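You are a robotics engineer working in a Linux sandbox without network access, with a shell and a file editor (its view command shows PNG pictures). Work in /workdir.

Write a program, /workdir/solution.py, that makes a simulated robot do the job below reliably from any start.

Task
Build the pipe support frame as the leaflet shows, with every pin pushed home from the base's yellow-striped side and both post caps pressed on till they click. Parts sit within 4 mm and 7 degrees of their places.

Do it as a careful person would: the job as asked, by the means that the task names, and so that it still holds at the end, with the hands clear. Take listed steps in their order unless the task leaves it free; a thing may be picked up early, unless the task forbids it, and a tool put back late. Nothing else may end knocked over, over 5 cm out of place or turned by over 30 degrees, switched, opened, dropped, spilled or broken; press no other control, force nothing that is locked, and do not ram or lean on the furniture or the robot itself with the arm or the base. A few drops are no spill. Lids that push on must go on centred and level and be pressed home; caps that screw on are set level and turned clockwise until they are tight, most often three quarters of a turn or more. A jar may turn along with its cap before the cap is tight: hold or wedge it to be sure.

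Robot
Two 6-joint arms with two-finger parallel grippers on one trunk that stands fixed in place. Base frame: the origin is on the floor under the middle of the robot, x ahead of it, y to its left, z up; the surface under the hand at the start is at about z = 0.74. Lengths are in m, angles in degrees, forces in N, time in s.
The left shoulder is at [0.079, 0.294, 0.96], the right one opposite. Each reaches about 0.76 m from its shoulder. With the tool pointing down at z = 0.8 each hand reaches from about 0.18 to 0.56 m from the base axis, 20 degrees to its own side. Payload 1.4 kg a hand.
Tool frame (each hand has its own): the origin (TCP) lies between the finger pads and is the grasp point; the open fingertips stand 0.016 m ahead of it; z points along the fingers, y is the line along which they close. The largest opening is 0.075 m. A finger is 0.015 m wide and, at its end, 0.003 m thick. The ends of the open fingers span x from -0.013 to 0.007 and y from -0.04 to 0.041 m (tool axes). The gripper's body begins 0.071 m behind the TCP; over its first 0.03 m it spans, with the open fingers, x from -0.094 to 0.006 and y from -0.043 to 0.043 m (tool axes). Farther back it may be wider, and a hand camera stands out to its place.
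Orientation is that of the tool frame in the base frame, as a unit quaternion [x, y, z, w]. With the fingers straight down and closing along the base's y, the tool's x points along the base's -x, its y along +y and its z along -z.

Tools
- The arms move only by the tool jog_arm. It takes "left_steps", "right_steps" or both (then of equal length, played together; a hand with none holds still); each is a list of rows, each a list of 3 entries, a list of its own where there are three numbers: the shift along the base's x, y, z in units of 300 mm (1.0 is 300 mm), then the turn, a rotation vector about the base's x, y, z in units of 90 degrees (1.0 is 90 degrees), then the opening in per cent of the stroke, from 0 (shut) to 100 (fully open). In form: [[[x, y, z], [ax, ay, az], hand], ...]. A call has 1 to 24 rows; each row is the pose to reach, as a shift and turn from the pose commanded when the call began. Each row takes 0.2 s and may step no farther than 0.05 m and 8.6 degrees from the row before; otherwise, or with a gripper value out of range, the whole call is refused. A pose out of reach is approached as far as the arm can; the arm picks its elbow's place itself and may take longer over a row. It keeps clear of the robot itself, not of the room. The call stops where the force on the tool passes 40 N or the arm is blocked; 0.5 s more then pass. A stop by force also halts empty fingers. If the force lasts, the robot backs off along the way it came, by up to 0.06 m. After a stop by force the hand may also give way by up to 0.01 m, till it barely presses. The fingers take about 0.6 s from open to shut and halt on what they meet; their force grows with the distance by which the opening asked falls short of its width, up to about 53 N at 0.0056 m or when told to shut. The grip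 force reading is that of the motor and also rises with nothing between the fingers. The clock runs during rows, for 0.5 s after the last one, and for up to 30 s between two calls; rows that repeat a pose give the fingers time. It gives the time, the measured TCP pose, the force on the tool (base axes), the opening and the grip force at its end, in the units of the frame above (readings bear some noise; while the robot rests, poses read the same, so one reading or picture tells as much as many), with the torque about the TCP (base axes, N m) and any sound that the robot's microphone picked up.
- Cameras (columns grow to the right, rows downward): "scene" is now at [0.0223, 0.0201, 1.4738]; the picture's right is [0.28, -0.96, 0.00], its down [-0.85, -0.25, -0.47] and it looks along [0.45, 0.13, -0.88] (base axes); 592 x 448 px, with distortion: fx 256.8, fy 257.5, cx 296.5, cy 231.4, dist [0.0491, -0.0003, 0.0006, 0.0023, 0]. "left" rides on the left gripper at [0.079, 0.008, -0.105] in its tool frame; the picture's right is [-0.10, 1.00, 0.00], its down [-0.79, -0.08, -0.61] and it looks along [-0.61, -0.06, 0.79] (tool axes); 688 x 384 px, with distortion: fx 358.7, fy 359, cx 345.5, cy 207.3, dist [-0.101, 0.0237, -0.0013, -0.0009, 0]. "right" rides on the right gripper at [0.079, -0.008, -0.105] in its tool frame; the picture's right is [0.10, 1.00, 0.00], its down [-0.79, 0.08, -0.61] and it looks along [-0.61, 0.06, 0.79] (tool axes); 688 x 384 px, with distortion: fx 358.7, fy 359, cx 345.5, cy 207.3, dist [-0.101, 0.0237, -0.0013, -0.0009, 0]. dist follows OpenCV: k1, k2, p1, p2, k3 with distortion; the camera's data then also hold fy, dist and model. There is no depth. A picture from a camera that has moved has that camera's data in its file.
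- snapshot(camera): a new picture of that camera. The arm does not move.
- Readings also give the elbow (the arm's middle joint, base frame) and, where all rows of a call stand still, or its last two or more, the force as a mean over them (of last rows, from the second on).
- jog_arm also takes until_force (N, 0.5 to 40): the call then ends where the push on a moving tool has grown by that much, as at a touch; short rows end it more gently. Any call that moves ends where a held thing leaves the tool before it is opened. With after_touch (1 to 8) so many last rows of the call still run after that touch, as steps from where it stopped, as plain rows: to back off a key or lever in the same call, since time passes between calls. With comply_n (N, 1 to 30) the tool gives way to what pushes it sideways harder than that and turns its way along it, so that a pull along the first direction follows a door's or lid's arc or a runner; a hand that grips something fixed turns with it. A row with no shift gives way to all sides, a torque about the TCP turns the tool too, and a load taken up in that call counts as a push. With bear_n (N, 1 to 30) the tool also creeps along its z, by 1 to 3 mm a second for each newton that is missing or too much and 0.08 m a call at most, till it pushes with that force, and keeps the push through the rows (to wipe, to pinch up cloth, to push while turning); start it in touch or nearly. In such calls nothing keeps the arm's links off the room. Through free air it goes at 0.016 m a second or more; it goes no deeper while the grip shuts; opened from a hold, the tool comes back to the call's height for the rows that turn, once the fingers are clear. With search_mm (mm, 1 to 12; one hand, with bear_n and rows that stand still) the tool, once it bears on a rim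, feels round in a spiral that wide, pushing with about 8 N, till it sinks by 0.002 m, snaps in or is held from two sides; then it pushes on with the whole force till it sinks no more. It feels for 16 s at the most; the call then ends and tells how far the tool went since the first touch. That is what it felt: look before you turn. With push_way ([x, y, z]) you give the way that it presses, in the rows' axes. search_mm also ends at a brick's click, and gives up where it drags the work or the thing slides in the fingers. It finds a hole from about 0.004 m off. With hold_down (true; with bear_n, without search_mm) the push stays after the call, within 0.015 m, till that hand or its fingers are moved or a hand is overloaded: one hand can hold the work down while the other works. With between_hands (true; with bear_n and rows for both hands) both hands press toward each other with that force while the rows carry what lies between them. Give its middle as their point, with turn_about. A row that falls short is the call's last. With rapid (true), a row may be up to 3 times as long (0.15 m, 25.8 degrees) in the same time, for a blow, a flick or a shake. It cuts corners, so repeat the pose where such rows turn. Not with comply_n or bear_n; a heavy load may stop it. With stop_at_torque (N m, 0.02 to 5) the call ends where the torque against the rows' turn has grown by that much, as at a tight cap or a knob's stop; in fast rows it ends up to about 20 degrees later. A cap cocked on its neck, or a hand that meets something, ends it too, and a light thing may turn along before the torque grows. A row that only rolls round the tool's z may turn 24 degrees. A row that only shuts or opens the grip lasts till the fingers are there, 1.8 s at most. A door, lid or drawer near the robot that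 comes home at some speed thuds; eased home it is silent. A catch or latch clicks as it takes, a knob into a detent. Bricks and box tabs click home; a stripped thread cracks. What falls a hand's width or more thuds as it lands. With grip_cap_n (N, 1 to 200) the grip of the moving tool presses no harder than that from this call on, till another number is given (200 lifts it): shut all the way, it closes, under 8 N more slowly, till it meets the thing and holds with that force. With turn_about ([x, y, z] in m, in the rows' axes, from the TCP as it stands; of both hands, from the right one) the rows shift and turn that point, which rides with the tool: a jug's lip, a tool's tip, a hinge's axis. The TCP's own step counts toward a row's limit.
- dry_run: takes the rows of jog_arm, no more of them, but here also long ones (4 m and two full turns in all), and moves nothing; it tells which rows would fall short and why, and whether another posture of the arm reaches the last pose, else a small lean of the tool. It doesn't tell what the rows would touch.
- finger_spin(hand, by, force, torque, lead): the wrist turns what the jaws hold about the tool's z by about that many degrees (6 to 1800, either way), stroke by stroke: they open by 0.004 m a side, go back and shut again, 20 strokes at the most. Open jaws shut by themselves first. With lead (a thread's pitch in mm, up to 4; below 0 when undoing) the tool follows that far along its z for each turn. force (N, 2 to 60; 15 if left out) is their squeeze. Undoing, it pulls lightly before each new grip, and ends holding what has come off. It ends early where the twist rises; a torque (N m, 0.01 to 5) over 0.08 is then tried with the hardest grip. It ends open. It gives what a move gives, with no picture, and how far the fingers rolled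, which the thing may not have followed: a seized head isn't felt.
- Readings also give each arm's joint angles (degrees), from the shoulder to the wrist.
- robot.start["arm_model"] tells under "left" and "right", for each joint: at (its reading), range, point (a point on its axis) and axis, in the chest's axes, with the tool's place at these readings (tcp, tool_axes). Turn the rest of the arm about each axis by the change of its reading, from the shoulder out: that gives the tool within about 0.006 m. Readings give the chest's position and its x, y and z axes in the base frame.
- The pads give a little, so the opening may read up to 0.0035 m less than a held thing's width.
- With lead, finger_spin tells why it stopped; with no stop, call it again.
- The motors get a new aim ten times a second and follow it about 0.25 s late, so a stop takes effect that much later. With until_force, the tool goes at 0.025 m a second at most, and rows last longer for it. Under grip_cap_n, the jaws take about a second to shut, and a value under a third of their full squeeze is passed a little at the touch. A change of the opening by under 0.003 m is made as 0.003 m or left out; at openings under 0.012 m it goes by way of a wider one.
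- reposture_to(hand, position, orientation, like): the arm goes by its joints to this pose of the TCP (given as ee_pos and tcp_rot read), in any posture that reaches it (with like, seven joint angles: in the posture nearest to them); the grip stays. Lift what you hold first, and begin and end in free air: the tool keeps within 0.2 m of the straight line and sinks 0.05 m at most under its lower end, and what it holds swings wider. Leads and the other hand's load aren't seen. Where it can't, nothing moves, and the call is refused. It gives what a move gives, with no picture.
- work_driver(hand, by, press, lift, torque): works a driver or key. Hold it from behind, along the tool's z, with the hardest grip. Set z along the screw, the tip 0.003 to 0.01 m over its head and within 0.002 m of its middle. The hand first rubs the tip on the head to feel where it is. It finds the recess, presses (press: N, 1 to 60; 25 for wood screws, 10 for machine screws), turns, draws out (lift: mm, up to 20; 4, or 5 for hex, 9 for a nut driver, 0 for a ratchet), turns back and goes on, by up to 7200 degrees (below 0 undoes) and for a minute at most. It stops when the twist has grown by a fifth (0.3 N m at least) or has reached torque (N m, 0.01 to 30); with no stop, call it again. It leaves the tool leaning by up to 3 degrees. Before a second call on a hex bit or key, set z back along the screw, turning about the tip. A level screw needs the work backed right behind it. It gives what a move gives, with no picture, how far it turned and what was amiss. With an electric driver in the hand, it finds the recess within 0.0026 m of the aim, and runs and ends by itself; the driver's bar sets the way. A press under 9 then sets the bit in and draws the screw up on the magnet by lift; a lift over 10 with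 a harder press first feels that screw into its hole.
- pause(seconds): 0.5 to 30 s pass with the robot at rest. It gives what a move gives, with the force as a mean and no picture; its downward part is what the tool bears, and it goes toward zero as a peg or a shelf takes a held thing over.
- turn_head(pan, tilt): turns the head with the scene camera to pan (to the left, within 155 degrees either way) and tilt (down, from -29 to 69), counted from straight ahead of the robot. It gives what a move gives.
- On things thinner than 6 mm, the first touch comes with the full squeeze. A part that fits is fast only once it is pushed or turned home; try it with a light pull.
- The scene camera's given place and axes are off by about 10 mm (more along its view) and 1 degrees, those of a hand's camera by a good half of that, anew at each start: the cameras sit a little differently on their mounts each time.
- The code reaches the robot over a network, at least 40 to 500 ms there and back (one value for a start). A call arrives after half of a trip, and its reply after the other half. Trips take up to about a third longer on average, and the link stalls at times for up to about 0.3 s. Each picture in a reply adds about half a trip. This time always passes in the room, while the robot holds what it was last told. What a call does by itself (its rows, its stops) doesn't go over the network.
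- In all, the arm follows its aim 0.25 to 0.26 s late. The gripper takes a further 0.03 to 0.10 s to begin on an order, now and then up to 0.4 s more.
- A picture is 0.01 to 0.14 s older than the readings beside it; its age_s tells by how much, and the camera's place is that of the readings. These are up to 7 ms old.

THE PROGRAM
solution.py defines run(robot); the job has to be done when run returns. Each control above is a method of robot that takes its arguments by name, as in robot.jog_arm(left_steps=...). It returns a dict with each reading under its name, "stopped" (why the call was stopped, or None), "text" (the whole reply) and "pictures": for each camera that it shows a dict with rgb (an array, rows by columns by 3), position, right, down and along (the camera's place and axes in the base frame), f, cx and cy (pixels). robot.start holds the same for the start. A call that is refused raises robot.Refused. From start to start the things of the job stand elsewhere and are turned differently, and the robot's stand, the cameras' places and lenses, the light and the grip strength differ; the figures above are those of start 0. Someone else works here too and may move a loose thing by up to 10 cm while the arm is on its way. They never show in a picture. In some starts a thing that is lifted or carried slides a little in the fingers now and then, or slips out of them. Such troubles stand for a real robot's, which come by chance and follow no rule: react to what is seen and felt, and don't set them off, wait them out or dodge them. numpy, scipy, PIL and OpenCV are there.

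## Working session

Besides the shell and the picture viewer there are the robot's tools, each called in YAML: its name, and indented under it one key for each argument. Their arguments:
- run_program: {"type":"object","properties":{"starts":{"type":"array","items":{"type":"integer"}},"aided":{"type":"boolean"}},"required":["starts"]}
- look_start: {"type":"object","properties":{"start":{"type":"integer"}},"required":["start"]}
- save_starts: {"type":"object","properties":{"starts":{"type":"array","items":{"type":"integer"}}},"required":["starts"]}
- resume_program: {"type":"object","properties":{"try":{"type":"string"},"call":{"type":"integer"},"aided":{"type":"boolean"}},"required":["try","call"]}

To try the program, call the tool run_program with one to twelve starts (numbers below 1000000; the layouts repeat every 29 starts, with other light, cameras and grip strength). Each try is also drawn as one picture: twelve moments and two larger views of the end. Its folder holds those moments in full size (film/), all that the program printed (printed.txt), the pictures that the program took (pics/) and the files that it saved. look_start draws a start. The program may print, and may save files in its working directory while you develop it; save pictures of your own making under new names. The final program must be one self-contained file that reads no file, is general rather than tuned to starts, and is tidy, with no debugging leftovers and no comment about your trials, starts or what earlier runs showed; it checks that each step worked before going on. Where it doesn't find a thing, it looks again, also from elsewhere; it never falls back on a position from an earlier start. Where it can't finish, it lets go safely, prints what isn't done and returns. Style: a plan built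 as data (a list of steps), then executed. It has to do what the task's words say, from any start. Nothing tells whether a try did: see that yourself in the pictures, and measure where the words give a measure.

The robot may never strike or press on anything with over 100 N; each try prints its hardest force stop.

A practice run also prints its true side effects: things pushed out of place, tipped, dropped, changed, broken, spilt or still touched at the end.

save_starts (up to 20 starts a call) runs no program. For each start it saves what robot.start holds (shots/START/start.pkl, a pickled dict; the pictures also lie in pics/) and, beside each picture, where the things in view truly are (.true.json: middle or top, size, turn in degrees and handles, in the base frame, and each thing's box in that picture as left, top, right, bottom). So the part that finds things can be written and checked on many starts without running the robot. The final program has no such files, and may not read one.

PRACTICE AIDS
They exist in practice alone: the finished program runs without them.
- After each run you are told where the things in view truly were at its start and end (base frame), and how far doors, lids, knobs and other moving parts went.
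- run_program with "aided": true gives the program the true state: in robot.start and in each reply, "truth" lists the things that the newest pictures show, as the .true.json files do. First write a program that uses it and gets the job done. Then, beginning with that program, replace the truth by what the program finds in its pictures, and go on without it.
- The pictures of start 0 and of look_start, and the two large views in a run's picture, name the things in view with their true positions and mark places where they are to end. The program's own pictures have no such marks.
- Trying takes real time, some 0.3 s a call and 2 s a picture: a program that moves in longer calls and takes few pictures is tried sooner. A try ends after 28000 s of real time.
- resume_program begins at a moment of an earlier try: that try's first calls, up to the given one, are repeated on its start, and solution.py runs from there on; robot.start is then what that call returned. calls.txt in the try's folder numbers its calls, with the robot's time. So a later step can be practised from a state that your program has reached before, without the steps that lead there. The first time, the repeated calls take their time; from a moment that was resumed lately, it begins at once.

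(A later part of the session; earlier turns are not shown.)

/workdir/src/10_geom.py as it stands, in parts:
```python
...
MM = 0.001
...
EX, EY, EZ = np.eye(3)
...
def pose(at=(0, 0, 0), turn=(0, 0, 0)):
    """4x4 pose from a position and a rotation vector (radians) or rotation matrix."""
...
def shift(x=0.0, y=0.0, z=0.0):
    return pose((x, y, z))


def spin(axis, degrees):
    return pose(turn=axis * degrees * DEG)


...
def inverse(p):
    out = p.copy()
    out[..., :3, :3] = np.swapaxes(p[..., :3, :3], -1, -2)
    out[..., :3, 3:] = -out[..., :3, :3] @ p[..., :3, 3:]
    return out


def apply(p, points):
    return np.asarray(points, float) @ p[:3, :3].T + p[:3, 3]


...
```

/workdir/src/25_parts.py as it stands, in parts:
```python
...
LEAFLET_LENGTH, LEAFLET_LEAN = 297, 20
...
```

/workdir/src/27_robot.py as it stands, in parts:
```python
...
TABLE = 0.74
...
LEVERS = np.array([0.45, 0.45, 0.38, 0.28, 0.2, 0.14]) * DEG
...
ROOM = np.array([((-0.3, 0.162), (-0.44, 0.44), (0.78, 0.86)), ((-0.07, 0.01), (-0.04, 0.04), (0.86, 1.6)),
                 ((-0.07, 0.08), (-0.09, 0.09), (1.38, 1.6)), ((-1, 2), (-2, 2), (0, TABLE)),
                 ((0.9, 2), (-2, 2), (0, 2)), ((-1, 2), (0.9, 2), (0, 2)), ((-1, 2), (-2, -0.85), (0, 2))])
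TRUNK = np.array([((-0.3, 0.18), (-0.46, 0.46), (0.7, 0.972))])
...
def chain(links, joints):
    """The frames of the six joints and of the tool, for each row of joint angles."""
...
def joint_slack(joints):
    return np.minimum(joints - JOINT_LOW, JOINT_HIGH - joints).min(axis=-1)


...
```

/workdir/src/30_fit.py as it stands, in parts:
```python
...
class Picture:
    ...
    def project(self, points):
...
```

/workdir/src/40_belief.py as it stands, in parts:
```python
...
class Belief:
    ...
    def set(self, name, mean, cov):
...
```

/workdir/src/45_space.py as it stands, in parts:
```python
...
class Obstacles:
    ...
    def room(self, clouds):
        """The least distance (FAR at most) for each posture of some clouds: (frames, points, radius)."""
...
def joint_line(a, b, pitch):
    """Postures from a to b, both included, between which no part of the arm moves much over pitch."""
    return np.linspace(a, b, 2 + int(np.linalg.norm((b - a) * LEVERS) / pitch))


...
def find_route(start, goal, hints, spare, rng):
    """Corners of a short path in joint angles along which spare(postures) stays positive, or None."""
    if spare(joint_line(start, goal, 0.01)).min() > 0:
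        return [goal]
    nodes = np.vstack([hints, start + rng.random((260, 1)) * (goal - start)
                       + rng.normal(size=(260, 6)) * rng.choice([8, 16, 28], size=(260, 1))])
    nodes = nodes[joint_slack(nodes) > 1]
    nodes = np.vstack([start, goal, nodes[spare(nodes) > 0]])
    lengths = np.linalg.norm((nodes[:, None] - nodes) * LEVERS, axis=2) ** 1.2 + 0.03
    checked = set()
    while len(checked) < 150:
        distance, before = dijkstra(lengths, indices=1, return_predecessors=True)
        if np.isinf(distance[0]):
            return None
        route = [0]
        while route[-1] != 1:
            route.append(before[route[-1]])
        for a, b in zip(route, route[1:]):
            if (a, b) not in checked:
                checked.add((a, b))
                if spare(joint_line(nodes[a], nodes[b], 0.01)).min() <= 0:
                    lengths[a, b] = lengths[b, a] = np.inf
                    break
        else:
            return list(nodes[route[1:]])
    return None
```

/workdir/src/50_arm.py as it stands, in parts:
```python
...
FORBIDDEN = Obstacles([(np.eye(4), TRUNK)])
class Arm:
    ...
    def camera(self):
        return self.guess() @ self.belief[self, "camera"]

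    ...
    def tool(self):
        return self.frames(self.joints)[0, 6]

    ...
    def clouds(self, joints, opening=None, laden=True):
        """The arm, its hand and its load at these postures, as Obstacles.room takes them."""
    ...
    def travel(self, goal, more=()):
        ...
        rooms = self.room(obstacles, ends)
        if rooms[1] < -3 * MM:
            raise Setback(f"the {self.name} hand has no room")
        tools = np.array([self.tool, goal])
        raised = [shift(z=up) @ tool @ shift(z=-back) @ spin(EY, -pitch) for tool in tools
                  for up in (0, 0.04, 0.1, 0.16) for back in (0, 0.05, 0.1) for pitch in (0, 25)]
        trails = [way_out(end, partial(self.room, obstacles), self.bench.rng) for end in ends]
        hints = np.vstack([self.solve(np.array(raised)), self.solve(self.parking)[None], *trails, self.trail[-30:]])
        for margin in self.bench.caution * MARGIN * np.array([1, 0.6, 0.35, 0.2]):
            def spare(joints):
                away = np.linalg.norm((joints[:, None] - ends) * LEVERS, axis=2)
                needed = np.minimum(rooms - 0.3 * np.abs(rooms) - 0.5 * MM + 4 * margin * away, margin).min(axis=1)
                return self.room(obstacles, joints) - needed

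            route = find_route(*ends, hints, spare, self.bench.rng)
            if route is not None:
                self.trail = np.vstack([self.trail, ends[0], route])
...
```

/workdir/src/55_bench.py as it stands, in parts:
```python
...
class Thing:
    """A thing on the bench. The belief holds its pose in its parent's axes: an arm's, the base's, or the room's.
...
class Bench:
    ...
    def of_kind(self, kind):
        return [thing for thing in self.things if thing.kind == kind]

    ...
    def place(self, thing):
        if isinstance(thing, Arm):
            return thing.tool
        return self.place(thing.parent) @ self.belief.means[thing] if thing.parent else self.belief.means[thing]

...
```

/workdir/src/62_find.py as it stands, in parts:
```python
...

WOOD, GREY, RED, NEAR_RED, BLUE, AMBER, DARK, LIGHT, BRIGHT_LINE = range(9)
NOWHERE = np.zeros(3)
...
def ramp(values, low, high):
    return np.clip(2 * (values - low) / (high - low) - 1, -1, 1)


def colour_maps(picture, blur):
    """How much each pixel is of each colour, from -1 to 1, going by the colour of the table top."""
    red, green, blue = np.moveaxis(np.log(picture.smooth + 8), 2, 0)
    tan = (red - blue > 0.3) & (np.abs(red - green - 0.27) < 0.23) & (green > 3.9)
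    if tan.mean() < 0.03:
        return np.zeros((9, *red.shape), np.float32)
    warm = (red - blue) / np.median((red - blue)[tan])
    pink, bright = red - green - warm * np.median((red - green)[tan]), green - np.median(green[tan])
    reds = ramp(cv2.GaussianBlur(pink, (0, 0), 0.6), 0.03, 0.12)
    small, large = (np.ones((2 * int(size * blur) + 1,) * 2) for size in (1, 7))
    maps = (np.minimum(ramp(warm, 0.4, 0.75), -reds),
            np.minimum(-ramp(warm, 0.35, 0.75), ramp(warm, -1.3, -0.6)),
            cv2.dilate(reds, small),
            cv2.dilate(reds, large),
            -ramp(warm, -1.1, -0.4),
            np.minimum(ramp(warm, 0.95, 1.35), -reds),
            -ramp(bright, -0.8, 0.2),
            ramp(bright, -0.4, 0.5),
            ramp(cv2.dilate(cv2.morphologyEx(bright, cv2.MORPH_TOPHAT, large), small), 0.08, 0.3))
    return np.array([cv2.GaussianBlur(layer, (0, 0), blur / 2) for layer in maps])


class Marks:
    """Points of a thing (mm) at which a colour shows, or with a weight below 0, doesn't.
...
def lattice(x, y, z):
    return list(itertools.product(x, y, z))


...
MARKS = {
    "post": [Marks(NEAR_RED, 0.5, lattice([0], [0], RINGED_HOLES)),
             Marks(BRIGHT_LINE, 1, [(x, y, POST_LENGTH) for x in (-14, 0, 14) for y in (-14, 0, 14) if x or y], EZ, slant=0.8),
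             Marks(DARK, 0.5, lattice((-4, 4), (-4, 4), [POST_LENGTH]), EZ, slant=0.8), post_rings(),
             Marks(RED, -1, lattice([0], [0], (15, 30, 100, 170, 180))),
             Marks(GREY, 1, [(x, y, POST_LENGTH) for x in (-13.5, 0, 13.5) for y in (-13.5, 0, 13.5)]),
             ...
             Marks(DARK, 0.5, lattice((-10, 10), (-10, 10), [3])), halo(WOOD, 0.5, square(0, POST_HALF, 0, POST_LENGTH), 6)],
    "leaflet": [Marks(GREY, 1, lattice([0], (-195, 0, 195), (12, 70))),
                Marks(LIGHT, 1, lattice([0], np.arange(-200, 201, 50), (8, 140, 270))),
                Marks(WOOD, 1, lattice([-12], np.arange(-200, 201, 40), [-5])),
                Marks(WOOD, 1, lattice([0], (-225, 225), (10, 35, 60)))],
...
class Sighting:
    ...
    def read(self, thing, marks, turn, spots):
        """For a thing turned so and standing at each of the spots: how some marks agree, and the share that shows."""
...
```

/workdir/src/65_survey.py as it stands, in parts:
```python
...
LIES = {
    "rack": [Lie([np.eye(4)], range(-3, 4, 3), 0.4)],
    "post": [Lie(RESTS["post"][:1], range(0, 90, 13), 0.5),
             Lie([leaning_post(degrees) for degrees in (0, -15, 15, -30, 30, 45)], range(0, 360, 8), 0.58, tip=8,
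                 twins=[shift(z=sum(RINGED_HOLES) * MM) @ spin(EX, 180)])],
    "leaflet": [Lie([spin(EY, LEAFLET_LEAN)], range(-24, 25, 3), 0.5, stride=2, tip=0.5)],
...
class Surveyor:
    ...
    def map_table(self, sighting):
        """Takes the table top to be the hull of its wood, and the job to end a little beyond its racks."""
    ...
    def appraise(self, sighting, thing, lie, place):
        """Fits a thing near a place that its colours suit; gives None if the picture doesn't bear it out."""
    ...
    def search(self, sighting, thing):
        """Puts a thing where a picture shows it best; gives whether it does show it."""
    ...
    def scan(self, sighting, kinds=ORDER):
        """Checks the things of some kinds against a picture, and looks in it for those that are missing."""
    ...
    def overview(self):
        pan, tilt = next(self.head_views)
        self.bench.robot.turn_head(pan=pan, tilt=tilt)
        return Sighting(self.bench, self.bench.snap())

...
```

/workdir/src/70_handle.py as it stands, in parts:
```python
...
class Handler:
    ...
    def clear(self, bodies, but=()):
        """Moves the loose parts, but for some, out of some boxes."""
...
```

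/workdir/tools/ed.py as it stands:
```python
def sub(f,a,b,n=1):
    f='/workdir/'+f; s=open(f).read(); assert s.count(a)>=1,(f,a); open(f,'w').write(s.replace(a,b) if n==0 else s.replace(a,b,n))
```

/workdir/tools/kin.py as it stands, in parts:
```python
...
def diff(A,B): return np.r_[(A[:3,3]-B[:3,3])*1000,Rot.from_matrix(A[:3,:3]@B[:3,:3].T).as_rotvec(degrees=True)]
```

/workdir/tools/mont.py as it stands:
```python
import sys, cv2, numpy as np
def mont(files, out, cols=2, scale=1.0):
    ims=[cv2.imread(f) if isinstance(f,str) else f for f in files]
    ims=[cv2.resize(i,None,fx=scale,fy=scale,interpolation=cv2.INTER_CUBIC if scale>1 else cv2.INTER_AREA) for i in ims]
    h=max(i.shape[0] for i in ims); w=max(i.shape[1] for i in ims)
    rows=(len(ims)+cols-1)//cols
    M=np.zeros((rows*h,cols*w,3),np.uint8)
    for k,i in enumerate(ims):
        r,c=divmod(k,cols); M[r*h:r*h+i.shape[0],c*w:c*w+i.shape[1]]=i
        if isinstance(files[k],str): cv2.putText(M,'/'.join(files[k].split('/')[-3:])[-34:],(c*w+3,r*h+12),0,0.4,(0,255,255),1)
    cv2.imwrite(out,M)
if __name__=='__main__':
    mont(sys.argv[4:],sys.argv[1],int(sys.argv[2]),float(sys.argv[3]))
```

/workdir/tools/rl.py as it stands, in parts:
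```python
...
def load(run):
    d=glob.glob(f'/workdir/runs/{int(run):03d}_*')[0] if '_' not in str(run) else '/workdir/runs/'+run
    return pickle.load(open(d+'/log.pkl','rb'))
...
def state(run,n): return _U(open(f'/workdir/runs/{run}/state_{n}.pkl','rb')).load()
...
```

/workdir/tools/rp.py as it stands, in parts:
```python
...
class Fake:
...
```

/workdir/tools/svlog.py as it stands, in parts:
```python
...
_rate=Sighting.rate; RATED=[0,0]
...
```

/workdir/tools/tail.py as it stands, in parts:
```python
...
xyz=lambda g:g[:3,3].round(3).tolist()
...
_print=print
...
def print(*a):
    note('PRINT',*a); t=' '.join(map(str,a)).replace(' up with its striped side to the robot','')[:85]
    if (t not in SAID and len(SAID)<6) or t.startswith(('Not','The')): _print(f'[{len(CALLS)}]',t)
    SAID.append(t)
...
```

```bash
cd /workdir; tools/n 017_start96 255 304; cat > /tmp/v.py <<'EOF'
from rl import *
for run,n in (('017_start96',274),('017_start96',303),('017_start94',316),('017_start94',381),('017_start98',343),('017_start98',486)):
    b,loc=state(run,n); arm=loc['self']; ends=loc['ends']; ob=loc['obstacles']
    print(run,n,arm.name,'load',arm.load and arm.load.kind,'rooms',loc['rooms']*1000,'slack',joint_slack(ends),'\n ',ends[0],ends[1],(arm.tool[:3,3]*1000),loc['goal'][:3,3]*1000)
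    for e in ends:
        cl=arm.clouds(e[None]); j,p,r=arm.limbs[-1]
        print('   ',np.array([ob.room([c])[0] for c in cl])*1000,'trunk',FORBIDDEN.room([(chain(arm.links,e[None])[:,j],p,r)])*1000)
    print('  trail rooms',[ (arm.room(ob,t)*1000).round(0) for t in loc['trails']])
EOF
tools/py /tmp/v.py
```

```text
[255]   probe -> short -0.1 side [ 0.5  0.2 -0. ]
[259] take right pin cost 2.0 hold 20 [-34.    0.    7.5] lean 20 twin 0 cant 0 way 1
[259] travel right [0.309, -0.397, 0.813]
[274]      truth-belief pin [-6.  1. -1.] tilt 95 95.8 yaw -90.0 -91.1
[274] travel right [0.346, 0.166, 0.788]
[274] PRINT fit the pin at 30 mm in the left post: the right hand finds no free way
[274] set_down pin [0.35, -0.4, 0.747]
[274] travel right [0.315, -0.4, 0.783]
[276]      truth-belief pin [-6.  0. -1.] tilt 95 95.4 yaw -89.0 -90.5
[282]   probe -> short -0.7 side [-0.8  0.1  0. ]
[287] travel right [0.16, -0.5, 1.0]
[291] mount ======== pin at 30 mm in the left post
[291] take right pin cost 2.0 hold 20 [-34.    0.    7.5] lean 20 twin 0 cant 0 way 1
[291] travel right [0.309, -0.401, 0.813]
[303]      truth-belief pin [-5.  1. -1.] tilt 95 95.6 yaw -87.0 -89.3
[303] travel right [0.346, 0.165, 0.789]
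[303] PRINT fit the pin at 30 mm in the left post: the right hand finds no free way
[303] set_down pin [0.35, -0.4, 0.747]
[303] travel right [0.314, -0.4, 0.784]
017_start96 274 right load pin rooms [50. 12.] slack [42.7 41.9] 
  [-20.6   4.4 132.3  30.4  86.4 -21.8] [ 52.5  48.9 115.2 -46.1  81.7  72.8] [ 314.3 -397.9  842.1] [346.3 166.1 788.4]
    [50. 50. 50. 50. 50. 50. 50. 50. 50. 50.] trunk [9.5]
    [50.  50.  50.  50.  50.  50.  50.  50.  30.2 12. ] trunk [26.7]
  trail rooms [array([50.]), array([12., 16., 19., 23., 27., 33.])]
017_start96 303 right load pin rooms [49.3 12. ] slack [43.  42.2] 
  [-21.2   4.5 132.   30.7  85.6 -24.2] [ 52.5  48.5 115.6 -45.8  81.8  73.6] [ 314.  -400.7  842.3] [345.5 165.2 788.9]
    [50. 50. 50. 50. 50. 50. 50. 50. 50. 50.] trunk [9.3]
    [50.  50.  50.  50.  50.  50.  50.  50.  30.7 12. ] trunk [25.6]
  trail rooms [array([49.]), array([12., 16., 22., 27., 32.])]
017_start94 316 left load pin rooms [50. 12.] slack [45.8 18.7] 
  [  3.6   8.1 129.2  21.1  90.5   0.5] [ 28.4  40.2 151.8 -69.3  66.5  63.1] [369.9 277.3 847.3] [322.7  30.9 787.5]
    [50. 50. 50. 50. 50. 50. 50. 50. 50. 50.] trunk [50.]
    [50.  50.  32.7 42.4 50.  50.  35.8 22.5 28.8 12. ] trunk [16.1]
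  trail rooms [array([50.]), array([12., 16., 18., 18., 19., 20., 20., 22., 25., 29.])]
017_start94 381 right load None rooms [20.2 45.2] slack [36.3 38.6] 
  [ 23.9  27.3  88.3  51.7  62.3 -60.1] [-14.4   9.8 136.4   6.7  83.5 -11.1] [421.2 -92.1 904.4] [ 371.4 -376.5  818.5]
    [50.  50.  50.  50.  50.  50.  36.8 28.6 20.2] trunk [50.]
    [50.  50.  50.  50.  50.  50.  50.  50.  45.2] trunk [50.]
  trail rooms [array([20., 23., 26., 28., 31.]), array([45.])]
017_start98 343 right load pin rooms [50. 12.] slack [40.3 23. ] 
  [ -5.3   1.  134.7  26.2  86.7  -5.9] [ 26.1  38.4 152.  -64.5  56.9  59.7] [ 337.  -322.   849.7] [319.8 -36.  787.3]
    [50. 50. 50. 50. 50. 50. 50. 50. 50. 50.] trunk [26.6]
    [50.  50.  49.9 50.  50.  50.  40.9 26.1 17.7 12. ] trunk [4.6]
  trail rooms [array([50.]), array([12., 15., 16., 16., 18., 20., 21., 24., 25.])]
017_start98 486 right load pin rooms [30.1 12. ] slack [48.   7.3] 
  [ 29.7   9.3 127.   33.6  94.8  28.9] [ 23.2  40.1 155.9 -80.7  51.9  66.7] [ 307.  -154.1  839.7] [320.9 -43.1 821.2]
    [50. 50. 50. 50. 50. 50. 50. 50. 50. 50.] trunk [5.4]
    [50.  50.  35.9 45.3 50.  50.  38.7 24.6 32.2 12. ] trunk [4.]
  trail rooms [array([30.]), array([12., 14., 15., 17., 18., 19., 21., 22., 26., 26., 28.])]
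```

```bash
cd /workdir; cat > /tmp/v.py <<'EOF'
from rl import *
import time
for run,n in (('017_start96',274),('017_start94',381)):
    b,loc=state(run,n); arm=loc['self']; ends=loc['ends']; ob=loc['obstacles']; rooms=loc['rooms']; hints=loc['hints']
    margin=.005
    def spare(joints):
        away = np.linalg.norm((joints[:, None] - ends) * LEVERS, axis=2)
        needed = np.minimum(rooms - 0.3 * np.abs(rooms) - 0.5 * MM + 4 * margin * away, margin).min(axis=1)
        return arm.room(ob, joints) - needed
    def parts(J):
        j,p,r=arm.limbs[-1]
        return np.array([ob.room([c]) for c in arm.clouds(J)]+[FORBIDDEN.room([(chain(arm.links,J)[:,j],p,r)])])*1000
    J=joint_line(*ends,.04); P=parts(J); print(P.min(0).round(0),P.argmin(0))
    print('hints ok',((joint_slack(hints)>1)&(spare(hints)>0)).astype(int))
    print('from start',[int(spare(joint_line(ends[0],h,.01)).min()>0) for h in hints[:50]])
    print('to goal',[int(spare(joint_line(ends[1],h,.01)).min()>0) for h in hints[:50]])
    t=time.time(); print([find_route(*ends,hints,spare,np.random.default_rng(s)) is not None for s in range(4)],time.time()-t)
print(LEVERS,TRUNK,ROOM)
EOF
tools/py /tmp/v.py
```

```text
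[ 10.  28.  45.  44.  41.  32.  25.  27.  13.   7.  15.  36.  29.   2. -14. -14. -32. -18. -10.   9.  -1.  12.] [10 10 10  9  9  9  9  9  9  9  8  9  9  8  8  8  5  3  8  8  9  9]
hints ok [1 0 0 0 1 0 1 0 1 0 1 1 1 0 1 1 1 1 1 1 1 1 0 1 1 1 1 0 0 0 1 1 1 0 0 0 1 1 1 0 0 0 1 1 1 0 1 1 1 1 1 1 1 1 1 1 1 1 1 1 1 0 0 1 1 1 1 1 0 0 1 1 1 1 1 1 1 1 0 0 1 1 1 1 1 1]
from start [1, 0, 0, 0, 1, 0, 1, 0, 1, 0, 1, 0, 1, 0, 1, 0, 1, 1, 1, 1, 1, 1, 1, 1, 0, 0, 0, 0, 0, 0, 0, 0, 0, 0, 0, 0, 0, 0, 0, 0, 0, 0, 0, 0, 0, 0, 0, 0, 0, 1]
to goal [0, 0, 0, 0, 0, 0, 0, 0, 0, 0, 0, 0, 0, 0, 0, 0, 0, 0, 0, 0, 0, 0, 0, 0, 1, 1, 1, 0, 0, 0, 1, 1, 1, 0, 0, 0, 1, 1, 1, 0, 0, 0, 1, 1, 1, 0, 1, 0, 0, 0]
[False, False, False, False] 2.333740234375
[ 20.  -2. -13.  -6.   3.   7.  -1.  -3.   8.  28.  48.  44.  38.  36.  45.] [8 8 8 8 8 8 8 8 8 8 8 8 8 8 8]
hints ok [1 0 1 1 1 1 1 1 1 1 1 1 1 1 0 1 0 1 0 1 0 1 0 0 1 1 1 1 1 0 1 1 1 1 1 1 1 1 1 1 1 1 1 1 1 1 1 1 1 1 1 1 1 1 1 0 1 1 1 1 1 1 1 1 1 1 1 1 1 1 1 1 1 1 1 1 1 1 1 1 1 0 1 1 1]
from start [1, 0, 1, 1, 1, 1, 1, 1, 1, 1, 1, 1, 1, 1, 1, 1, 1, 1, 1, 1, 1, 1, 1, 1, 0, 0, 0, 0, 0, 0, 0, 0, 0, 0, 0, 0, 0, 0, 0, 0, 0, 0, 0, 0, 0, 0, 0, 0, 0, 1]
to goal [0, 0, 0, 0, 1, 0, 0, 0, 0, 0, 1, 1, 0, 0, 1, 1, 1, 1, 1, 1, 1, 1, 1, 1, 1, 1, 1, 1, 1, 0, 1, 1, 1, 1, 1, 1, 1, 1, 1, 1, 1, 1, 1, 1, 1, 1, 1, 1, 1, 0]
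[True, False, False, False] 2.042276382446289
[0. 0. 0. 0. 0. 0.] [[[-0.3  0.2]
  [-0.5  0.5]
  [ 0.7  1. ]]] [[[-0.3  0.2]
  [-0.4  0.4]
  [ 0.8  0.9]]

 [[-0.1  0. ]
  [-0.   0. ]
  [ 0.9  1.6]]

 [[-0.1  0.1]
  [-0.1  0.1]
  [ 1.4  1.6]]

 [[-1.   2. ]
  [-2.   2. ]
  [ 0.   0.7]]

 [[ 0.9  2. ]
  [-2.   2. ]
  [ 0.   2. ]]

 [[-1.   2. ]
  [ 0.9  2. ]
  [ 0.   2. ]]

 [[-1.   2. ]
  [-2.  -0.8]
  [ 0.   2. ]]]
```

```bash
cd /workdir; cat > /tmp/e.py <<'EOF'
from ed import sub
F='src/45_space.py'
sub(F,'''    """Corners of a short path in joint angles along which spare(postures) stays positive, or None."""
''','''    """Corners of a short path in joint angles along which spare(postures) stays positive, or None.

    Where a leg turns out to be barred, all legs that pass close by that spot become dearer.
    """
''')
sub(F,'''    lengths = np.linalg.norm((nodes[:, None] - nodes) * LEVERS, axis=2) ** 1.2 + 0.03
    checked = set()
    while len(checked) < 150:
''','''    squares = (((nodes[:, None] - nodes) * LEVERS) ** 2).sum(axis=2) + 1e-9
    lengths, checked = squares ** 0.6 + 0.03, set()
    while len(checked) < 300:
''')
sub(F,'''                if spare(joint_line(nodes[a], nodes[b], 0.01)).min() <= 0:
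                    lengths[a, b] = lengths[b, a] = np.inf
''','''                leg = joint_line(nodes[a], nodes[b], 0.01)
                spares = spare(leg)
                if spares.min() <= 0:
                    away = (((nodes - leg[spares.argmin()]) * LEVERS) ** 2).sum(axis=1)
                    ahead = (away[:, None] - away + squares) / 2
                    share = np.clip(ahead / squares, 0, 1)
                    lengths += 0.08 * np.exp(-(away[:, None] - 2 * share * ahead + share ** 2 * squares) / 0.07 ** 2)
                    lengths[a, b] = lengths[b, a] = np.inf
''')
EOF
tools/py /tmp/e.py; cat > /tmp/v.py <<'EOF'
from rl import *
import time
for run,n in (('017_start96',274),('017_start94',316),('017_start94',381),('017_start94',763),('017_start98',343),('017_start98',486),('017_start98',699)):
    b,loc=state(run,n); arm=loc['self']; ends=loc['ends']; ob=loc['obstacles']; rooms=loc['rooms']; hints=loc['hints']
    out=[]
    for margin in(.025,.015,.005):
        cnt=[0]
        def spare(joints):
            cnt[0]+=1
            away = np.linalg.norm((joints[:, None] - ends) * LEVERS, axis=2)
            needed = np.minimum(rooms - 0.3 * np.abs(rooms) - 0.5 * MM + 4 * margin * away, margin).min(axis=1)
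            return arm.room(ob, joints) - needed
        t=time.time(); R=[find_route(*ends,hints,spare,np.random.default_rng(s)) for s in range(4)]
        out.append(f"{[0 if r is None else round(float(np.linalg.norm(np.diff([ends[0],*r],axis=0)*LEVERS,axis=1).sum()),1) for r in R]} {cnt[0]//4} {(time.time()-t)/4:.1f}s")
    print(run,n,*out)
EOF
tools/py /tmp/v.py
```

```text
017_start96 274 [1.2, 1.1, 1.1, 1.0] 62 0.2s [1.1, 1.1, 1.0, 1.1] 60 0.2s [1.2, 1.0, 1.1, 1.1] 62 0.2s
017_start94 316 [0, 0, 0, 0] 302 1.2s [1.2, 1.1, 1.0, 0] 188 0.7s [0.8, 0.9, 0.9, 0.8] 49 0.2s
017_start94 381 [0.6, 0.7, 0.7, 0.7] 15 0.1s [0.6, 0.7, 0.6, 0.7] 18 0.1s [0.6, 0.7, 0.7, 0.6] 13 0.1s
017_start94 763 [0.8, 0.7, 0.7, 0.7] 36 0.1s [0.8, 0.7, 0.7, 0.7] 39 0.1s [0.7, 0.7, 0.7, 0.8] 35 0.1s
017_start98 343 [0, 0, 0, 0] 302 1.1s [0, 0, 0, 0] 302 1.1s [1.2, 0.9, 1.0, 0] 156 0.5s
017_start98 486 [0, 0, 0, 0] 302 1.0s [1.2, 0, 0, 0] 288 1.0s [1.0, 1.1, 0.8, 0.7] 98 0.4s
017_start98 699 [0.8, 0.8, 0.7, 0.7] 62 0.2s [0.7, 0.8, 0.7, 0.7] 46 0.2s [0.7, 0.7, 0.7, 0.7] 31 0.1s
```

```bash
cd /workdir; cat > /tmp/e.py <<'EOF'
from ed import sub
F='src/45_space.py'
sub(F,'''    nodes = np.vstack([hints, start + rng.random((260, 1)) * (goal - start)
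                       + rng.normal(size=(260, 6)) * rng.choice([8, 16, 28], size=(260, 1))])
''','''    along = np.clip(rng.uniform(-0.4, 1.4, size=(400, 1)), 0, 1)
    nodes = np.vstack([hints, start + along * (goal - start)
                       + rng.normal(size=(400, 6)) * rng.choice([8, 16, 28], size=(400, 1))])
''')
sub('src/50_arm.py','np.array([1, 0.6, 0.35, 0.2])','np.array([1, 0.6, 0.35, 0.2, 0.2, 0.15])')
EOF
tools/py /tmp/e.py; tools/py /tmp/v.py; tools/n 017_start94 60 100 | grep -v search; tools/n 017_start94 760 900 | grep -E 'PRINT|take|set_down|travel|review|!!' | head -40
```

```text
017_start96 274 [1.1, 1.1, 1.1, 1.1] 64 0.2s [1.1, 1.1, 1.1, 1.1] 75 0.3s [1.1, 1.0, 1.1, 1.1] 61 0.2s
017_start94 316 [0.9, 0.9, 1.0, 1.1] 136 0.5s [1.1, 0.8, 1.0, 1.0] 88 0.3s [0.7, 0.8, 0.6, 0.7] 37 0.1s
017_start94 381 [0.7, 0.7, 0.7, 0.7] 23 0.1s [0.7, 0.7, 0.7, 0.7] 20 0.1s [0.7, 0.6, 0.6, 0.7] 14 0.1s
017_start94 763 [0.8, 0.9, 0.8, 0.8] 60 0.2s [0.7, 0.8, 0.8, 0.8] 38 0.1s [0.7, 0.8, 0.7, 0.8] 42 0.1s
017_start98 343 [1.0, 0, 0, 0] 244 0.9s [1.0, 1.1, 0, 1.1] 190 0.6s [0.7, 0.8, 1.0, 0.9] 66 0.2s
017_start98 486 [0, 0, 0, 0] 302 1.1s [1.2, 0, 0, 0] 277 1.0s [0.8, 0.9, 1.0, 1.1] 124 0.5s
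017_start98 699 [0.9, 0.8, 0.7, 0.8] 65 0.2s [0.8, 0.7, 0.7, 0.8] 47 0.2s [0.7, 0.7, 0.7, 0.8] 32 0.1s
[60] peer_at pin [0.437, -0.328, 0.763]
[60] travel right [0.403, -0.225, 0.93]
[63] peer_at post [0.584, -0.351, 0.74]
[63] travel right [0.509, -0.225, 0.97]
[65] survey []
[65]   ease -> [0.445, -0.056, 0.74] -82 5.2
[65] take right bar cost 0.9 hold 38 [-15.   0.  18.] lean 0 twin 0 cant 0 way 0
[65] travel right [0.387, -0.182, 0.814]
[80] !! ['stopped in row 6 (right hand): the held thing left the tool; the commanded pose is now the measured one']
[81] PRINT set the base up with its striped side to the robot: stopped in row 6 (right hand): the held thing left the tool; the commanded pose is now the measured one
[82] travel right [0.16, -0.5, 1.0]
[85] peer_at bar [0.405, -0.19, 0.74]
[85] travel right [0.394, -0.257, 0.877]
[87]   ease -> [0.445, -0.056, 0.74] -82 5.2
[87] take right bar cost 0.9 hold 38 [-15.   0.  18.] lean 0 twin 1 cant 0 way 0
[87] travel right [0.385, -0.187, 0.814]
[98]      truth-belief bar [ 5.  6. -1.] tilt 0 0.2 yaw 175.0 -5.0
[98] set_down bar [0.29, -0.3, 0.74]
[98] travel right [0.29, -0.316, 0.784]
[100]      truth-belief bar [ 3.  8. -1.] tilt 1 0.7 yaw -90.0 89.9
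[763] travel left [0.354, -0.167, 0.893]
[763] PRINT fit the pin at 135 mm in the right post: the left hand finds no free way
[763] set_down pin [0.35, 0.32, 0.747]
[763] travel left [0.35, 0.282, 0.781]
[777] travel left [0.16, 0.5, 1.0]
[780] take left pin cost 2.0 hold 27 [-30.    0.    7.5] lean 0 twin 0 cant 0 way 0
[780] travel left [0.348, 0.299, 0.813]
[794] travel left [0.363, -0.163, 0.892]
[794] PRINT fit the pin at 135 mm in the right post: the left hand finds no free way
[794] set_down pin [0.35, 0.32, 0.747]
[794] travel left [0.35, 0.291, 0.783]
[807] travel left [0.16, 0.5, 1.0]
[811] take left pin cost 2.1 hold 27 [-30.    0.    7.5] lean 0 twin 0 cant 0 way 0
[811] travel left [0.35, 0.298, 0.813]
[824] travel left [0.363, -0.162, 0.892]
[824] PRINT fit the pin at 135 mm in the right post: the left hand finds no free way
[824] set_down pin [0.35, 0.32, 0.747]
[824] travel left [0.35, 0.292, 0.783]
[838] travel left [0.16, 0.5, 1.0]
[842] take left pin cost 2.1 hold 27 [-30.    0.    7.5] lean 0 twin 0 cant 0 way 0
[842] travel left [0.353, 0.298, 0.813]
[854] travel left [0.363, -0.163, 0.892]
[854] PRINT fit the pin at 135 mm in the right post: the left hand finds no free way
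[854] set_down pin [0.35, 0.32, 0.747]
[854] travel left [0.35, 0.292, 0.783]
[867] travel left [0.16, 0.5, 1.0]
[871] take left pin cost 2.1 hold 27 [-30.    0.    7.5] lean 0 twin 0 cant 0 way 0
[871] travel left [0.35, 0.298, 0.813]
[884] travel left [0.363, -0.163, 0.892]
[884] PRINT fit the pin at 135 mm in the right post: the left hand finds no free way
[884] set_down pin [0.35, 0.32, 0.747]
[884] travel left [0.35, 0.292, 0.783]
[898] travel left [0.16, 0.5, 1.0]
[900] PRINT Not done: fit the pin at 135 mm in the right post; fit the upper crossbar; fit the cradle on the upper crossbar; fit the cap on the left post; fit the cap on 
```

```bash
cd /workdir; cat > /tmp/v.py <<'EOF'
from rl import *
C=load('017_start94')['calls']
for i in range(74,82):
    n,k,r=C[i]
    if 'right_width' in r: print(i+1,n,len(k.get('right_steps',[])),r['right_ee_pos'],r['right_width'],r['right_gripper_force'],r['right_wrist_force'],r.get('heard'),r['stopped'])
print(C[79][2]['text'][:300])
T=[(i,[ (t['centre'],t['yaw'],t['tilt']) for t in c[2]['truth'] if 'bar' in t['name'] and t['centre'][1]<0]) for i,c in enumerate(C[60:90],60) if c[0]=='snapshot']
print(T)
EOF
tools/py /tmp/v.py; tools/n 017_start98 540 556 all | head -30; tools/n 017_start98 612 632 all | head -20
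```

```text
75 jog_arm 1 [0.3887, -0.1759, 0.7661] 0.044 0.0 [-0.4, 0.0, -1.2] None None
76 jog_arm 1 [0.3899, -0.1765, 0.7664] 0.044 0.0 [-5.7, -2.2, 1.8] None None
77 jog_arm 1 [0.3906, -0.1771, 0.7659] 0.044 0.2 [-2.8, -0.3, 0.5] None None
78 jog_arm 4 [0.3904, -0.1772, 0.7661] 0.0299 50.8 [4.4, 1.1, -0.1] None None
79 jog_arm 5 [0.3907, -0.1764, 0.7825] 0.0299 50.1 [-1.1, -0.8, -8.0] None None
80 jog_arm 7 [0.3891, -0.1769, 0.8272] 0.0 38.6 [2.5, -0.4, 0.3] None stopped in row 6 (right hand): the held thing left the tool; the commanded pose is now the measured one
81 pause 0 [0.3891, -0.1769, 0.8272] 0.0 38.7 [2.2, 0.3, -0.9] None None
82 jog_arm 7 [0.3911, -0.1766, 0.8871] 0.0 38.0 [2.4, 0.5, -0.6] None None
time_s: 202.0
left_ee_pos: [0.1754, 0.4915, 0.9994]
left_tcp_rot: [-0.489, 0.87, 0.044, 0.054]
left_wrist_force: [-0.4, 0.3, -1.1]
left_ft_torque: [0.0, 0.02, 0.02]
left_width: 0.075
left_gripper_force: 0.0
left_joint angles: [-57.9, -8.1, 0.0, 106.8, 73.4, 91.5, 0.7]
left_elbow: [0.051, 0.285, 1.22
[(62, [([0.405, -0.176, 0.755], 179.0, 0)]), (64, [([0.405, -0.176, 0.755], 179.0, 0)]), (66, [([0.405, -0.176, 0.755], 179.0, 0)]), (69, [([0.405, -0.176, 0.755], 179.0, 0)]), (84, [([0.405, -0.182, 0.755], 175.0, 0)]), (86, [([0.405, -0.182, 0.755], 175.0, 0)]), (88, [([0.405, -0.182, 0.755], 175.0, 0)])]
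[545]   probe -> short -2.4 side [-0.  -0.3  1.6]
[547] travel right [0.394, -0.126, 0.87]
[549]    fit 549 right base  n139 sup 0.84 sur 2.5 [-1.9  0.6 -0.8 -0.   0.   0.3]
[549]    fit 549 right post  n161 sup 0.87 sur 5.0 [ 0.6  0.2  1.3  0.  -0.1 -0.1]
[549]    fit 549 right pin  n149 sup 0.62 sur 7.3 [ 0.1  1.   0.4 -0.  -2.8 -2.2]
[549]   inspect -> pin at 65 mm in the right post [-0.   0.6  3.5]
[549] mount ======== lower crossbar
[549] take left bar cost 2.1 hold 14 [-40.   0.  18.] lean 16 twin 1 cant 0 way 0
[549] travel right [0.16, -0.5, 1.0]
[550] travel left [0.298, 0.337, 0.812]
[553]    fit 553 left bar  n122 sup 0.29 sur 38.9 [-0.2 -8.  -1.2 -0.2  0.   1.9]
[553] PRINT fit the lower crossbar: a bar isn't where it was
[556] travel left [0.16, 0.5, 1.0]
[613] travel left [0.398, 0.056, 0.91]
[616]    fit 616 left base  n117 sup 0.59 sur 3.6 [ 1.2  0.1  0.8 -0.1  0.1  0.6]
[616]    fit 616 left post  n117 sup 0.65 sur 1.9 [ 0.4 -0.5 -0.1  0.1  0.   0. ]
[616]    fit 616 left post  n164 sup 0.68 sur 9.1 [-0.6 -1.1  0.2 -0.  -0.2 -0.5]
[616]    fit 616 left bar  n313 sup 0.75 sur 1.9 [-0.8 -0.5 -1.5 -1.5 -0.  -0.2]
[616]   inspect -> lower crossbar [-0.4  0.7  1.5]
[616] mount ======== cradle on the lower crossbar
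[616] take left cradle cost 2.5 hold 41 [ 0.  0. 27.] lean 0 twin 1 cant 0 way 0
[616] travel left [0.535, 0.357, 0.823]
[620]    fit 620 left cradle  n184 sup 0.86 sur 3.2 [-2.1 -1.   0.4 -0.1  0.   0. ]
[623]    fit 623 left cradle  n184 sup 0.85 sur 0.7 [-0.1  0.6 -0.3  0.  -0.   0. ]
[630] PRINT fit the cradle on the lower crossbar: something keeps the fingers off a cradle
[632] travel left [0.16, 0.5, 1.0]
```

```bash
cd /workdir; cat > /tmp/v.py <<'EOF'
from rl import *
np.set_printoptions(precision=1)
C=load('017_start98')['calls']
def tr(i,name): return [(t['centre'],t['yaw'],t['tilt']) for t in C[i-1][2]['truth'] if name in t['name'] and t['centre'][1]>0]
print(tr(553,'bar'),tr(623,'cradle'))
for i in range(622,631):
    n,k,r=C[i]
    if 'left_width' in r: print(i+1,n,len(k.get('left_steps',[])),r['left_ee_pos'],r['left_width'],r['left_wrist_force'],r['left_joint angles'][1:])
b,loc=state('017_start98',630); print(loc['off']*1000, loc['grasp'].arm.trim)
print([ (i,tr(i+1,'cradle')) for i in range(630,645) if C[i][0]=='snapshot'][:2])
EOF
tools/py /tmp/v.py; grep -n FREE_LAG src/27*; grep -E 'leaflet' runs/017_start87/notes.txt | cut -c1-250
```

```text
[([0.295, 0.222, 0.755], -91.0, 0)] [([0.526, 0.358, 0.755], 103.0, 0)]
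624 jog_arm 2 [0.5311, 0.3573, 0.7893] 0.058 [2.5, 0.6, 1.7] [62.8, 0.0, 52.2, 61.2, 90.9, 4.5]
625 jog_arm 2 [0.5297, 0.3584, 0.7759] 0.058 [-9.4, -1.4, 0.5] [64.1, 0.0, 52.8, 59.9, 90.9, 4.4]
626 jog_arm 1 [0.5311, 0.3576, 0.7769] 0.058 [-6.1, 0.0, 0.2] [64.2, 0.0, 52.2, 60.1, 90.9, 4.4]
627 jog_arm 1 [0.5317, 0.3581, 0.775] 0.058 [-4.6, -0.1, -0.8] [64.1, 0.0, 52.7, 59.3, 90.9, 4.4]
628 jog_arm 1 [0.5311, 0.3572, 0.7764] 0.058 [-12.2, -1.4, 1.6] [64.1, 0.0, 52.4, 59.9, 90.9, 4.5]
629 jog_arm 1 [0.5322, 0.3585, 0.7765] 0.058 [-6.5, -1.2, 1.2] [64.4, 0.0, 52.0, 60.0, 90.9, 4.4]
630 jog_arm 1 [0.5325, 0.3575, 0.7762] 0.058 [-10.8, -1.3, 1.3] [64.1, 0.0, 52.5, 59.5, 91.1, 4.5]
631 jog_arm 0 [0.5329, 0.3576, 0.7765] 0.058 [-3.6, -0.7, 0.3] [64.1, 0.0, 52.5, 59.4, 91.2, 4.5]
[ -6.2  -1.1  -2.3  -0.9 -20.6   0.2] [-0.3 -0.8  1.  -1.  -0.4 -0.4]
[(634, [([0.526, 0.358, 0.755], 103.0, 0)]), (636, [([0.526, 0.358, 0.755], 103.0, 0)])]
13:FREE_LAG = np.array([0.5, 0.8, 1, 2.2, 2.2, 1.2])
[6]   search 6 leaflet new none [0.336, 0.032, 0.74] y6 t20 n230 sup 0.42 sur 10 col 0.45 sh 1.00 no | [0.328, 0.16, 0.74] y3 t20 n220 sup 0.41 sur 8 col 0.42 sh 0.93 no
[6] PRINT find the parts: a leaflet isn't to be seen
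[8]   search 8 leaflet new none [0.576, 0.064, 0.74] y-9 t20 n240 sup 0.82 sur 10 col 0.30 sh 1.00 no | [0.576, 0.088, 0.74] y-24 t20 n240 sup 0.61 sur 13 col 0.16 sh 1.00 no
```

```bash
cd /workdir; cat > /tmp/v2.py <<'EOF'
from rl import *
L=load('017_start87'); S=[r for n,kw,r in L['calls'][:30] if n=='snapshot' and kw['camera']=='scene']; r=S[0]
cv2.imwrite('/workdir/view/a.png',r['pictures']['scene']['rgb'][...,::-1])
EOF
tools/py /tmp/v2.py
```

```text
(no output)
```

View /workdir/view/a.png

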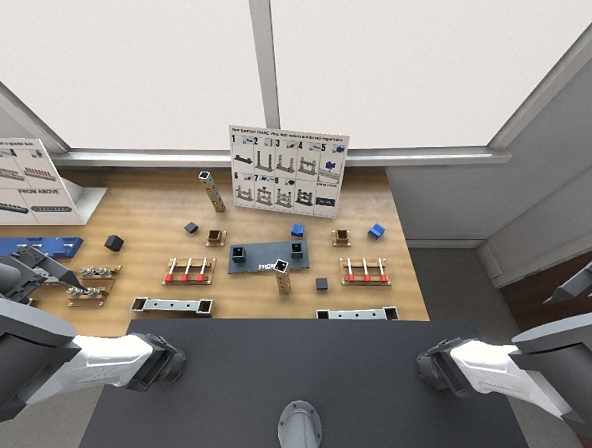

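```bash
cd /workdir; cat > /tmp/v.py <<'EOF'
from rp import *
from rp import _print,_rate
import dev
def first(run,k=0):
    L=pickle.load(open(f'/workdir/runs/{run}/log.pkl','rb'))['calls']; last=None; n0=0
    for n,kw,r in L:
        if 'left_ee_pos' in r: last=r
        if n=='snapshot':
            if n0==k: break
            n0+=1
    F=Fake(); F.start,F.r=last,r; bench=Bench(F); sv=Surveyor(bench); s=sv.overview(); sv.map_table(s); sv.scan(s,['rack']); return bench,sv,s,r
if __name__=='__main__':
  for run in ('017_start87','017_start94','017_start96','017_start98','016_start63','016_start66','015_start68'):
    bench,sv,s,r=first(run); th=Thing('leaflet'); lie=LIES['leaflet'][0]
    T=[t for t in r['truth'] if 'leaf' in t['name']]
    if T:
        t=T[0]; P=pose([*t['centre'][:2],TABLE])@spin(EZ,t['yaw']+90)@shift(x=-.0)
        best=None
        for dx in np.arange(-.12,0,.01):
            Q=P@shift(x=dx)@spin(EY,LEAFLET_LEAN); sv.appraise(s,th,lie,Q); f=LASTFIT[0]
            if not best or f.worth>best[0].worth: best=f,dx
        f,dx=best; Q=s.camera@f.place
        _print(run,round(dx,2),xyz(Q),f'{f.support:.2f}',[round(float(s.read(th,m,Q,np.zeros((1,3)))[0][0]),2) for m in MARKS['leaflet']],np.round(_rate(s,th,Q),2))
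    else: _print(run,'no truth')
EOF
tools/py /tmp/v.py; grep -n -A14 'def leaflet_shape' src/25_parts.py
```

```text
017_start87 no truth
017_start94 no truth
017_start96 no truth
017_start98 no truth
016_start63 no truth
016_start66 no truth
015_start68 no truth
156:def leaflet_shape():
157-    """Origin in the middle of the sheet's lower edge, z up the sheet, its back towards x."""
158-    sheet = (0, 4), (-210, 210), (0, LEAFLET_LENGTH)
159-    s = Shape(6, sheet, ((4, 120), (-200, 200), (40, 200)))
160-    s.solids.append(box(*sheet))
161-    corners = [(0, -210, 0), (0, -210, LEAFLET_LENGTH), (0, 210, LEAFLET_LENGTH), (0, 210, 0)]
162-    for a, b, out in zip(corners, corners[1:] + corners[:1], (-EY, EZ, EY, -EZ)):
163-        s.line(a, b, -EX, out, kind=s.DECAL)
164-    return s
165-
166-
167-SHAPES = {"base": base_shape(), "post": post_shape(), "bar": bar_shape(), "pin": pin_shape(),
168-          "cradle": cradle_shape(), "cap": cap_shape(), "rack": rack_shape(), "holder": holder_shape(),
169-          "leaflet": leaflet_shape()}
170-FULL_RACK = rack_shape(RACK_SEATS)
```

```bash
cd /workdir; cat > /tmp/v3.py <<'EOF'
exec(open('/tmp/v.py').read().split("if __name__")[0])
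for run,xy,yaw in (('017_start87',(.6,.06),-9),('017_start96',(.56,-.01),3),('017_start98',(.63,0),1),('015_start68',(.65,.03),-10)):
    bench,sv,s,r=first(run); th=Thing('leaflet'); lie=LIES['leaflet'][0]; best=None
    for dx in np.arange(-.05,.06,.015):
        Q=pose([*xy,TABLE])@spin(EZ,yaw)@shift(x=dx)@spin(EY,LEAFLET_LEAN); sv.appraise(s,th,lie,Q); f=LASTFIT[0]
        if not best or f.worth>best[0].worth: best=f,dx
    f,dx=best; Q=s.camera@f.place
    _print(run,round(dx,2),xyz(Q),f'{f.support:.2f}',[round(float(s.read(th,m,Q,np.zeros((1,3)))[0][0]),2) for m in MARKS['leaflet']],np.round(_rate(s,th,Q),2))
    p=s.picture
    for m in MARKS['leaflet'][:3]:
        px=np.rint(p.project(apply(inverse(s.camera)@Q,m.points))).astype(int); _print('   ',np.median(p.rgb[px[:,1],px[:,0]],axis=0),end='')
    red, green, blue = np.moveaxis(np.log(p.smooth + 8), 2, 0)
    tan = (red - blue > 0.3) & (np.abs(red - green - 0.27) < 0.23) & (green > 3.9); _print(np.median(p.rgb[tan],axis=0))
EOF
tools/py /tmp/v3.py
```

```text
017_start87 -0.02 [0.591, 0.059, 0.728] 0.80 [1.0, -0.09, 0.44, -0.17] [0.3 1. ]
    [174.5 166.  161.5]    [169. 161. 157.]    [133. 118.  98.][179. 152. 111.]
017_start96 -0.01 [0.563, -0.003, 0.721] 0.81 [0.99, 0.07, 1.0, 0.73] [0.7 1. ]
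    [187.5 176.5 164.5]    [179. 177. 167.]    [148. 127.  97.][176. 150. 110.]
017_start98 -0.01 [0.636, 0.006, 0.729] 0.79 [1.0, 0.28, 0.88, 0.39] [0.64 1.  ]
    [141.5 140.  129. ]    [136. 143. 131.]    [86. 73. 51.][122. 105.  72.]
015_start68 0.01 [0.673, 0.022, 0.719] 0.82 [1.0, 0.41, 0.67, 0.21] [0.57 1.  ]
    [136.  136.5 129.5]    [159. 159. 146.]    [113.  98.  71.][134. 114.  79.]
```

```bash
cd /workdir; cat > /tmp/e.py <<'EOF'
from ed import sub
F='src/62_find.py'
sub(F,'''[Marks(GREY, 1, lattice([0], (-195, 0, 195), (12, 70))),
                Marks(LIGHT, 1, lattice([0], np.arange(-200, 201, 50), (8, 140, 270))),
''','''[Marks(GREY, 1, lattice([0], (-195, 0, 195), (12, 70))),
                Marks(GREY, 1.5, lattice([0], np.arange(-200, 201, 50), (8, 40, 140, 270))),
''')
sub(F,'DARK, LIGHT, BRIGHT_LINE = range(9)','DARK, BRIGHT_LINE = range(8)')
sub(F,'np.zeros((9, *red.shape)','np.zeros((8, *red.shape)')
sub(F,'            ramp(bright, -0.4, 0.5),\n','')
EOF
tools/py /tmp/e.py; cat > /tmp/v3.py <<'EOF'
exec(open('/tmp/v.py').read().split("if __name__")[0])
import os
for run in sorted(os.listdir('runs')):
  if run>'013':
    bench,sv,s,r=first(run); th=Thing('leaflet'); NOTES.clear(); sv.search(s,th)
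    _print(run,len(bench.of_kind('rack')),NOTES[-1][26:90],xyz(bench.place(th)) if th in bench.things else None)
EOF
tools/py /tmp/v3.py
```

```text
013_start29 2  FOUND c1 [0.592, 0.064, 0.74] y-9 t20 n240 sup 0.81 sur 3 col 0 [0.604, 0.062, 0.74]
013_start30 2  FOUND c1 [0.608, 0.024, 0.74] y6 t20 n240 sup 0.84 sur 13 col 0 [0.632, 0.023, 0.739]
013_start33 2  FOUND c1 [0.608, 0.064, 0.74] y3 t20 n240 sup 0.82 sur 6 col 0. [0.619, 0.066, 0.74]
014_start29 2  FOUND c1 [0.592, 0.056, 0.74] y-9 t20 n240 sup 0.81 sur 3 col 0 [0.604, 0.059, 0.74]
014_start31 2  FOUND c1 [0.576, -0.008, 0.74] y9 t20 n240 sup 0.80 sur 7 col 0 [0.594, -0.007, 0.74]
014_start36 2  FOUND c1 [0.688, 0.064, 0.74] y-6 t20 n240 sup 0.83 sur 9 col 0 [0.693, 0.062, 0.74]
014_start38 2  FOUND c1 [0.536, -0.016, 0.74] y3 t20 n240 sup 0.80 sur 7 col 0 [0.557, -0.018, 0.74]
014_start39 2  FOUND c1 [0.648, 0.016, 0.74] y-9 t20 n240 sup 0.79 sur 6 col 0 [0.668, 0.017, 0.74]
014_start40 2  FOUND c1 [0.616, -0.008, 0.74] y3 t20 n240 sup 0.79 sur 4 col 0 [0.632, -0.005, 0.74]
014_start43 2 ew FOUND c1 [0.712, -0.032, 0.74] y-3 t20 n240 sup 0.79 sur 6 co [0.732, -0.038, 0.739]
015_start58 2 ew FOUND c1 [0.608, 0.064, 0.74] y-9 t20 n240 sup 0.83 sur 7 col [0.623, 0.059, 0.74]
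015_start68 2 ew FOUND c1 [0.648, 0.024, 0.74] y-6 t20 n240 sup 0.79 sur 7 col [0.669, 0.027, 0.74]
015_start73 2 ew FOUND c1 [0.568, -0.064, 0.74] y0 t20 n240 sup 0.81 sur 7 col [0.584, -0.067, 0.74]
016_start102 2 ew FOUND c1 [0.56, -0.072, 0.74] y0 t20 n240 sup 0.79 sur 10 col [0.583, -0.072, 0.74]
016_start61 2 ew FOUND c1 [0.576, -0.072, 0.74] y-3 t20 n240 sup 0.80 sur 5 co [0.589, -0.07, 0.74]
016_start63 2 ew FOUND c1 [0.584, 0.104, 0.74] y-9 t20 n240 sup 0.81 sur 4 col [0.597, 0.107, 0.74]
016_start64 2 ew FOUND c1 [0.648, -0.048, 0.74] y0 t20 n240 sup 0.79 sur 10 co [0.671, -0.043, 0.74]
016_start66 2 ew FOUND c1 [0.528, -0.112, 0.74] y3 t20 n240 sup 0.80 sur 7 col [0.541, -0.118, 0.74]
016_start70 2 ew FOUND c1 [0.584, 0.056, 0.74] y-6 t20 n240 sup 0.80 sur 5 col [0.596, 0.059, 0.74]
017_start87 2 ew FOUND c1 [0.576, 0.056, 0.74] y-9 t20 n240 sup 0.79 sur 4 col [0.593, 0.06, 0.74]
017_start94 2 ew FOUND c1 [0.656, 0.048, 0.74] y-6 t20 n240 sup 0.82 sur 5 col [0.679, 0.049, 0.74]
017_start96 2 ew FOUND c1 [0.552, 0.0, 0.74] y3 t20 n240 sup 0.81 sur 13 col 0 [0.571, -0.003, 0.74]
017_start98 2 ew FOUND c1 [0.624, 0.0, 0.74] y0 t20 n240 sup 0.79 sur 7 col 0. [0.641, 0.006, 0.74]
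```

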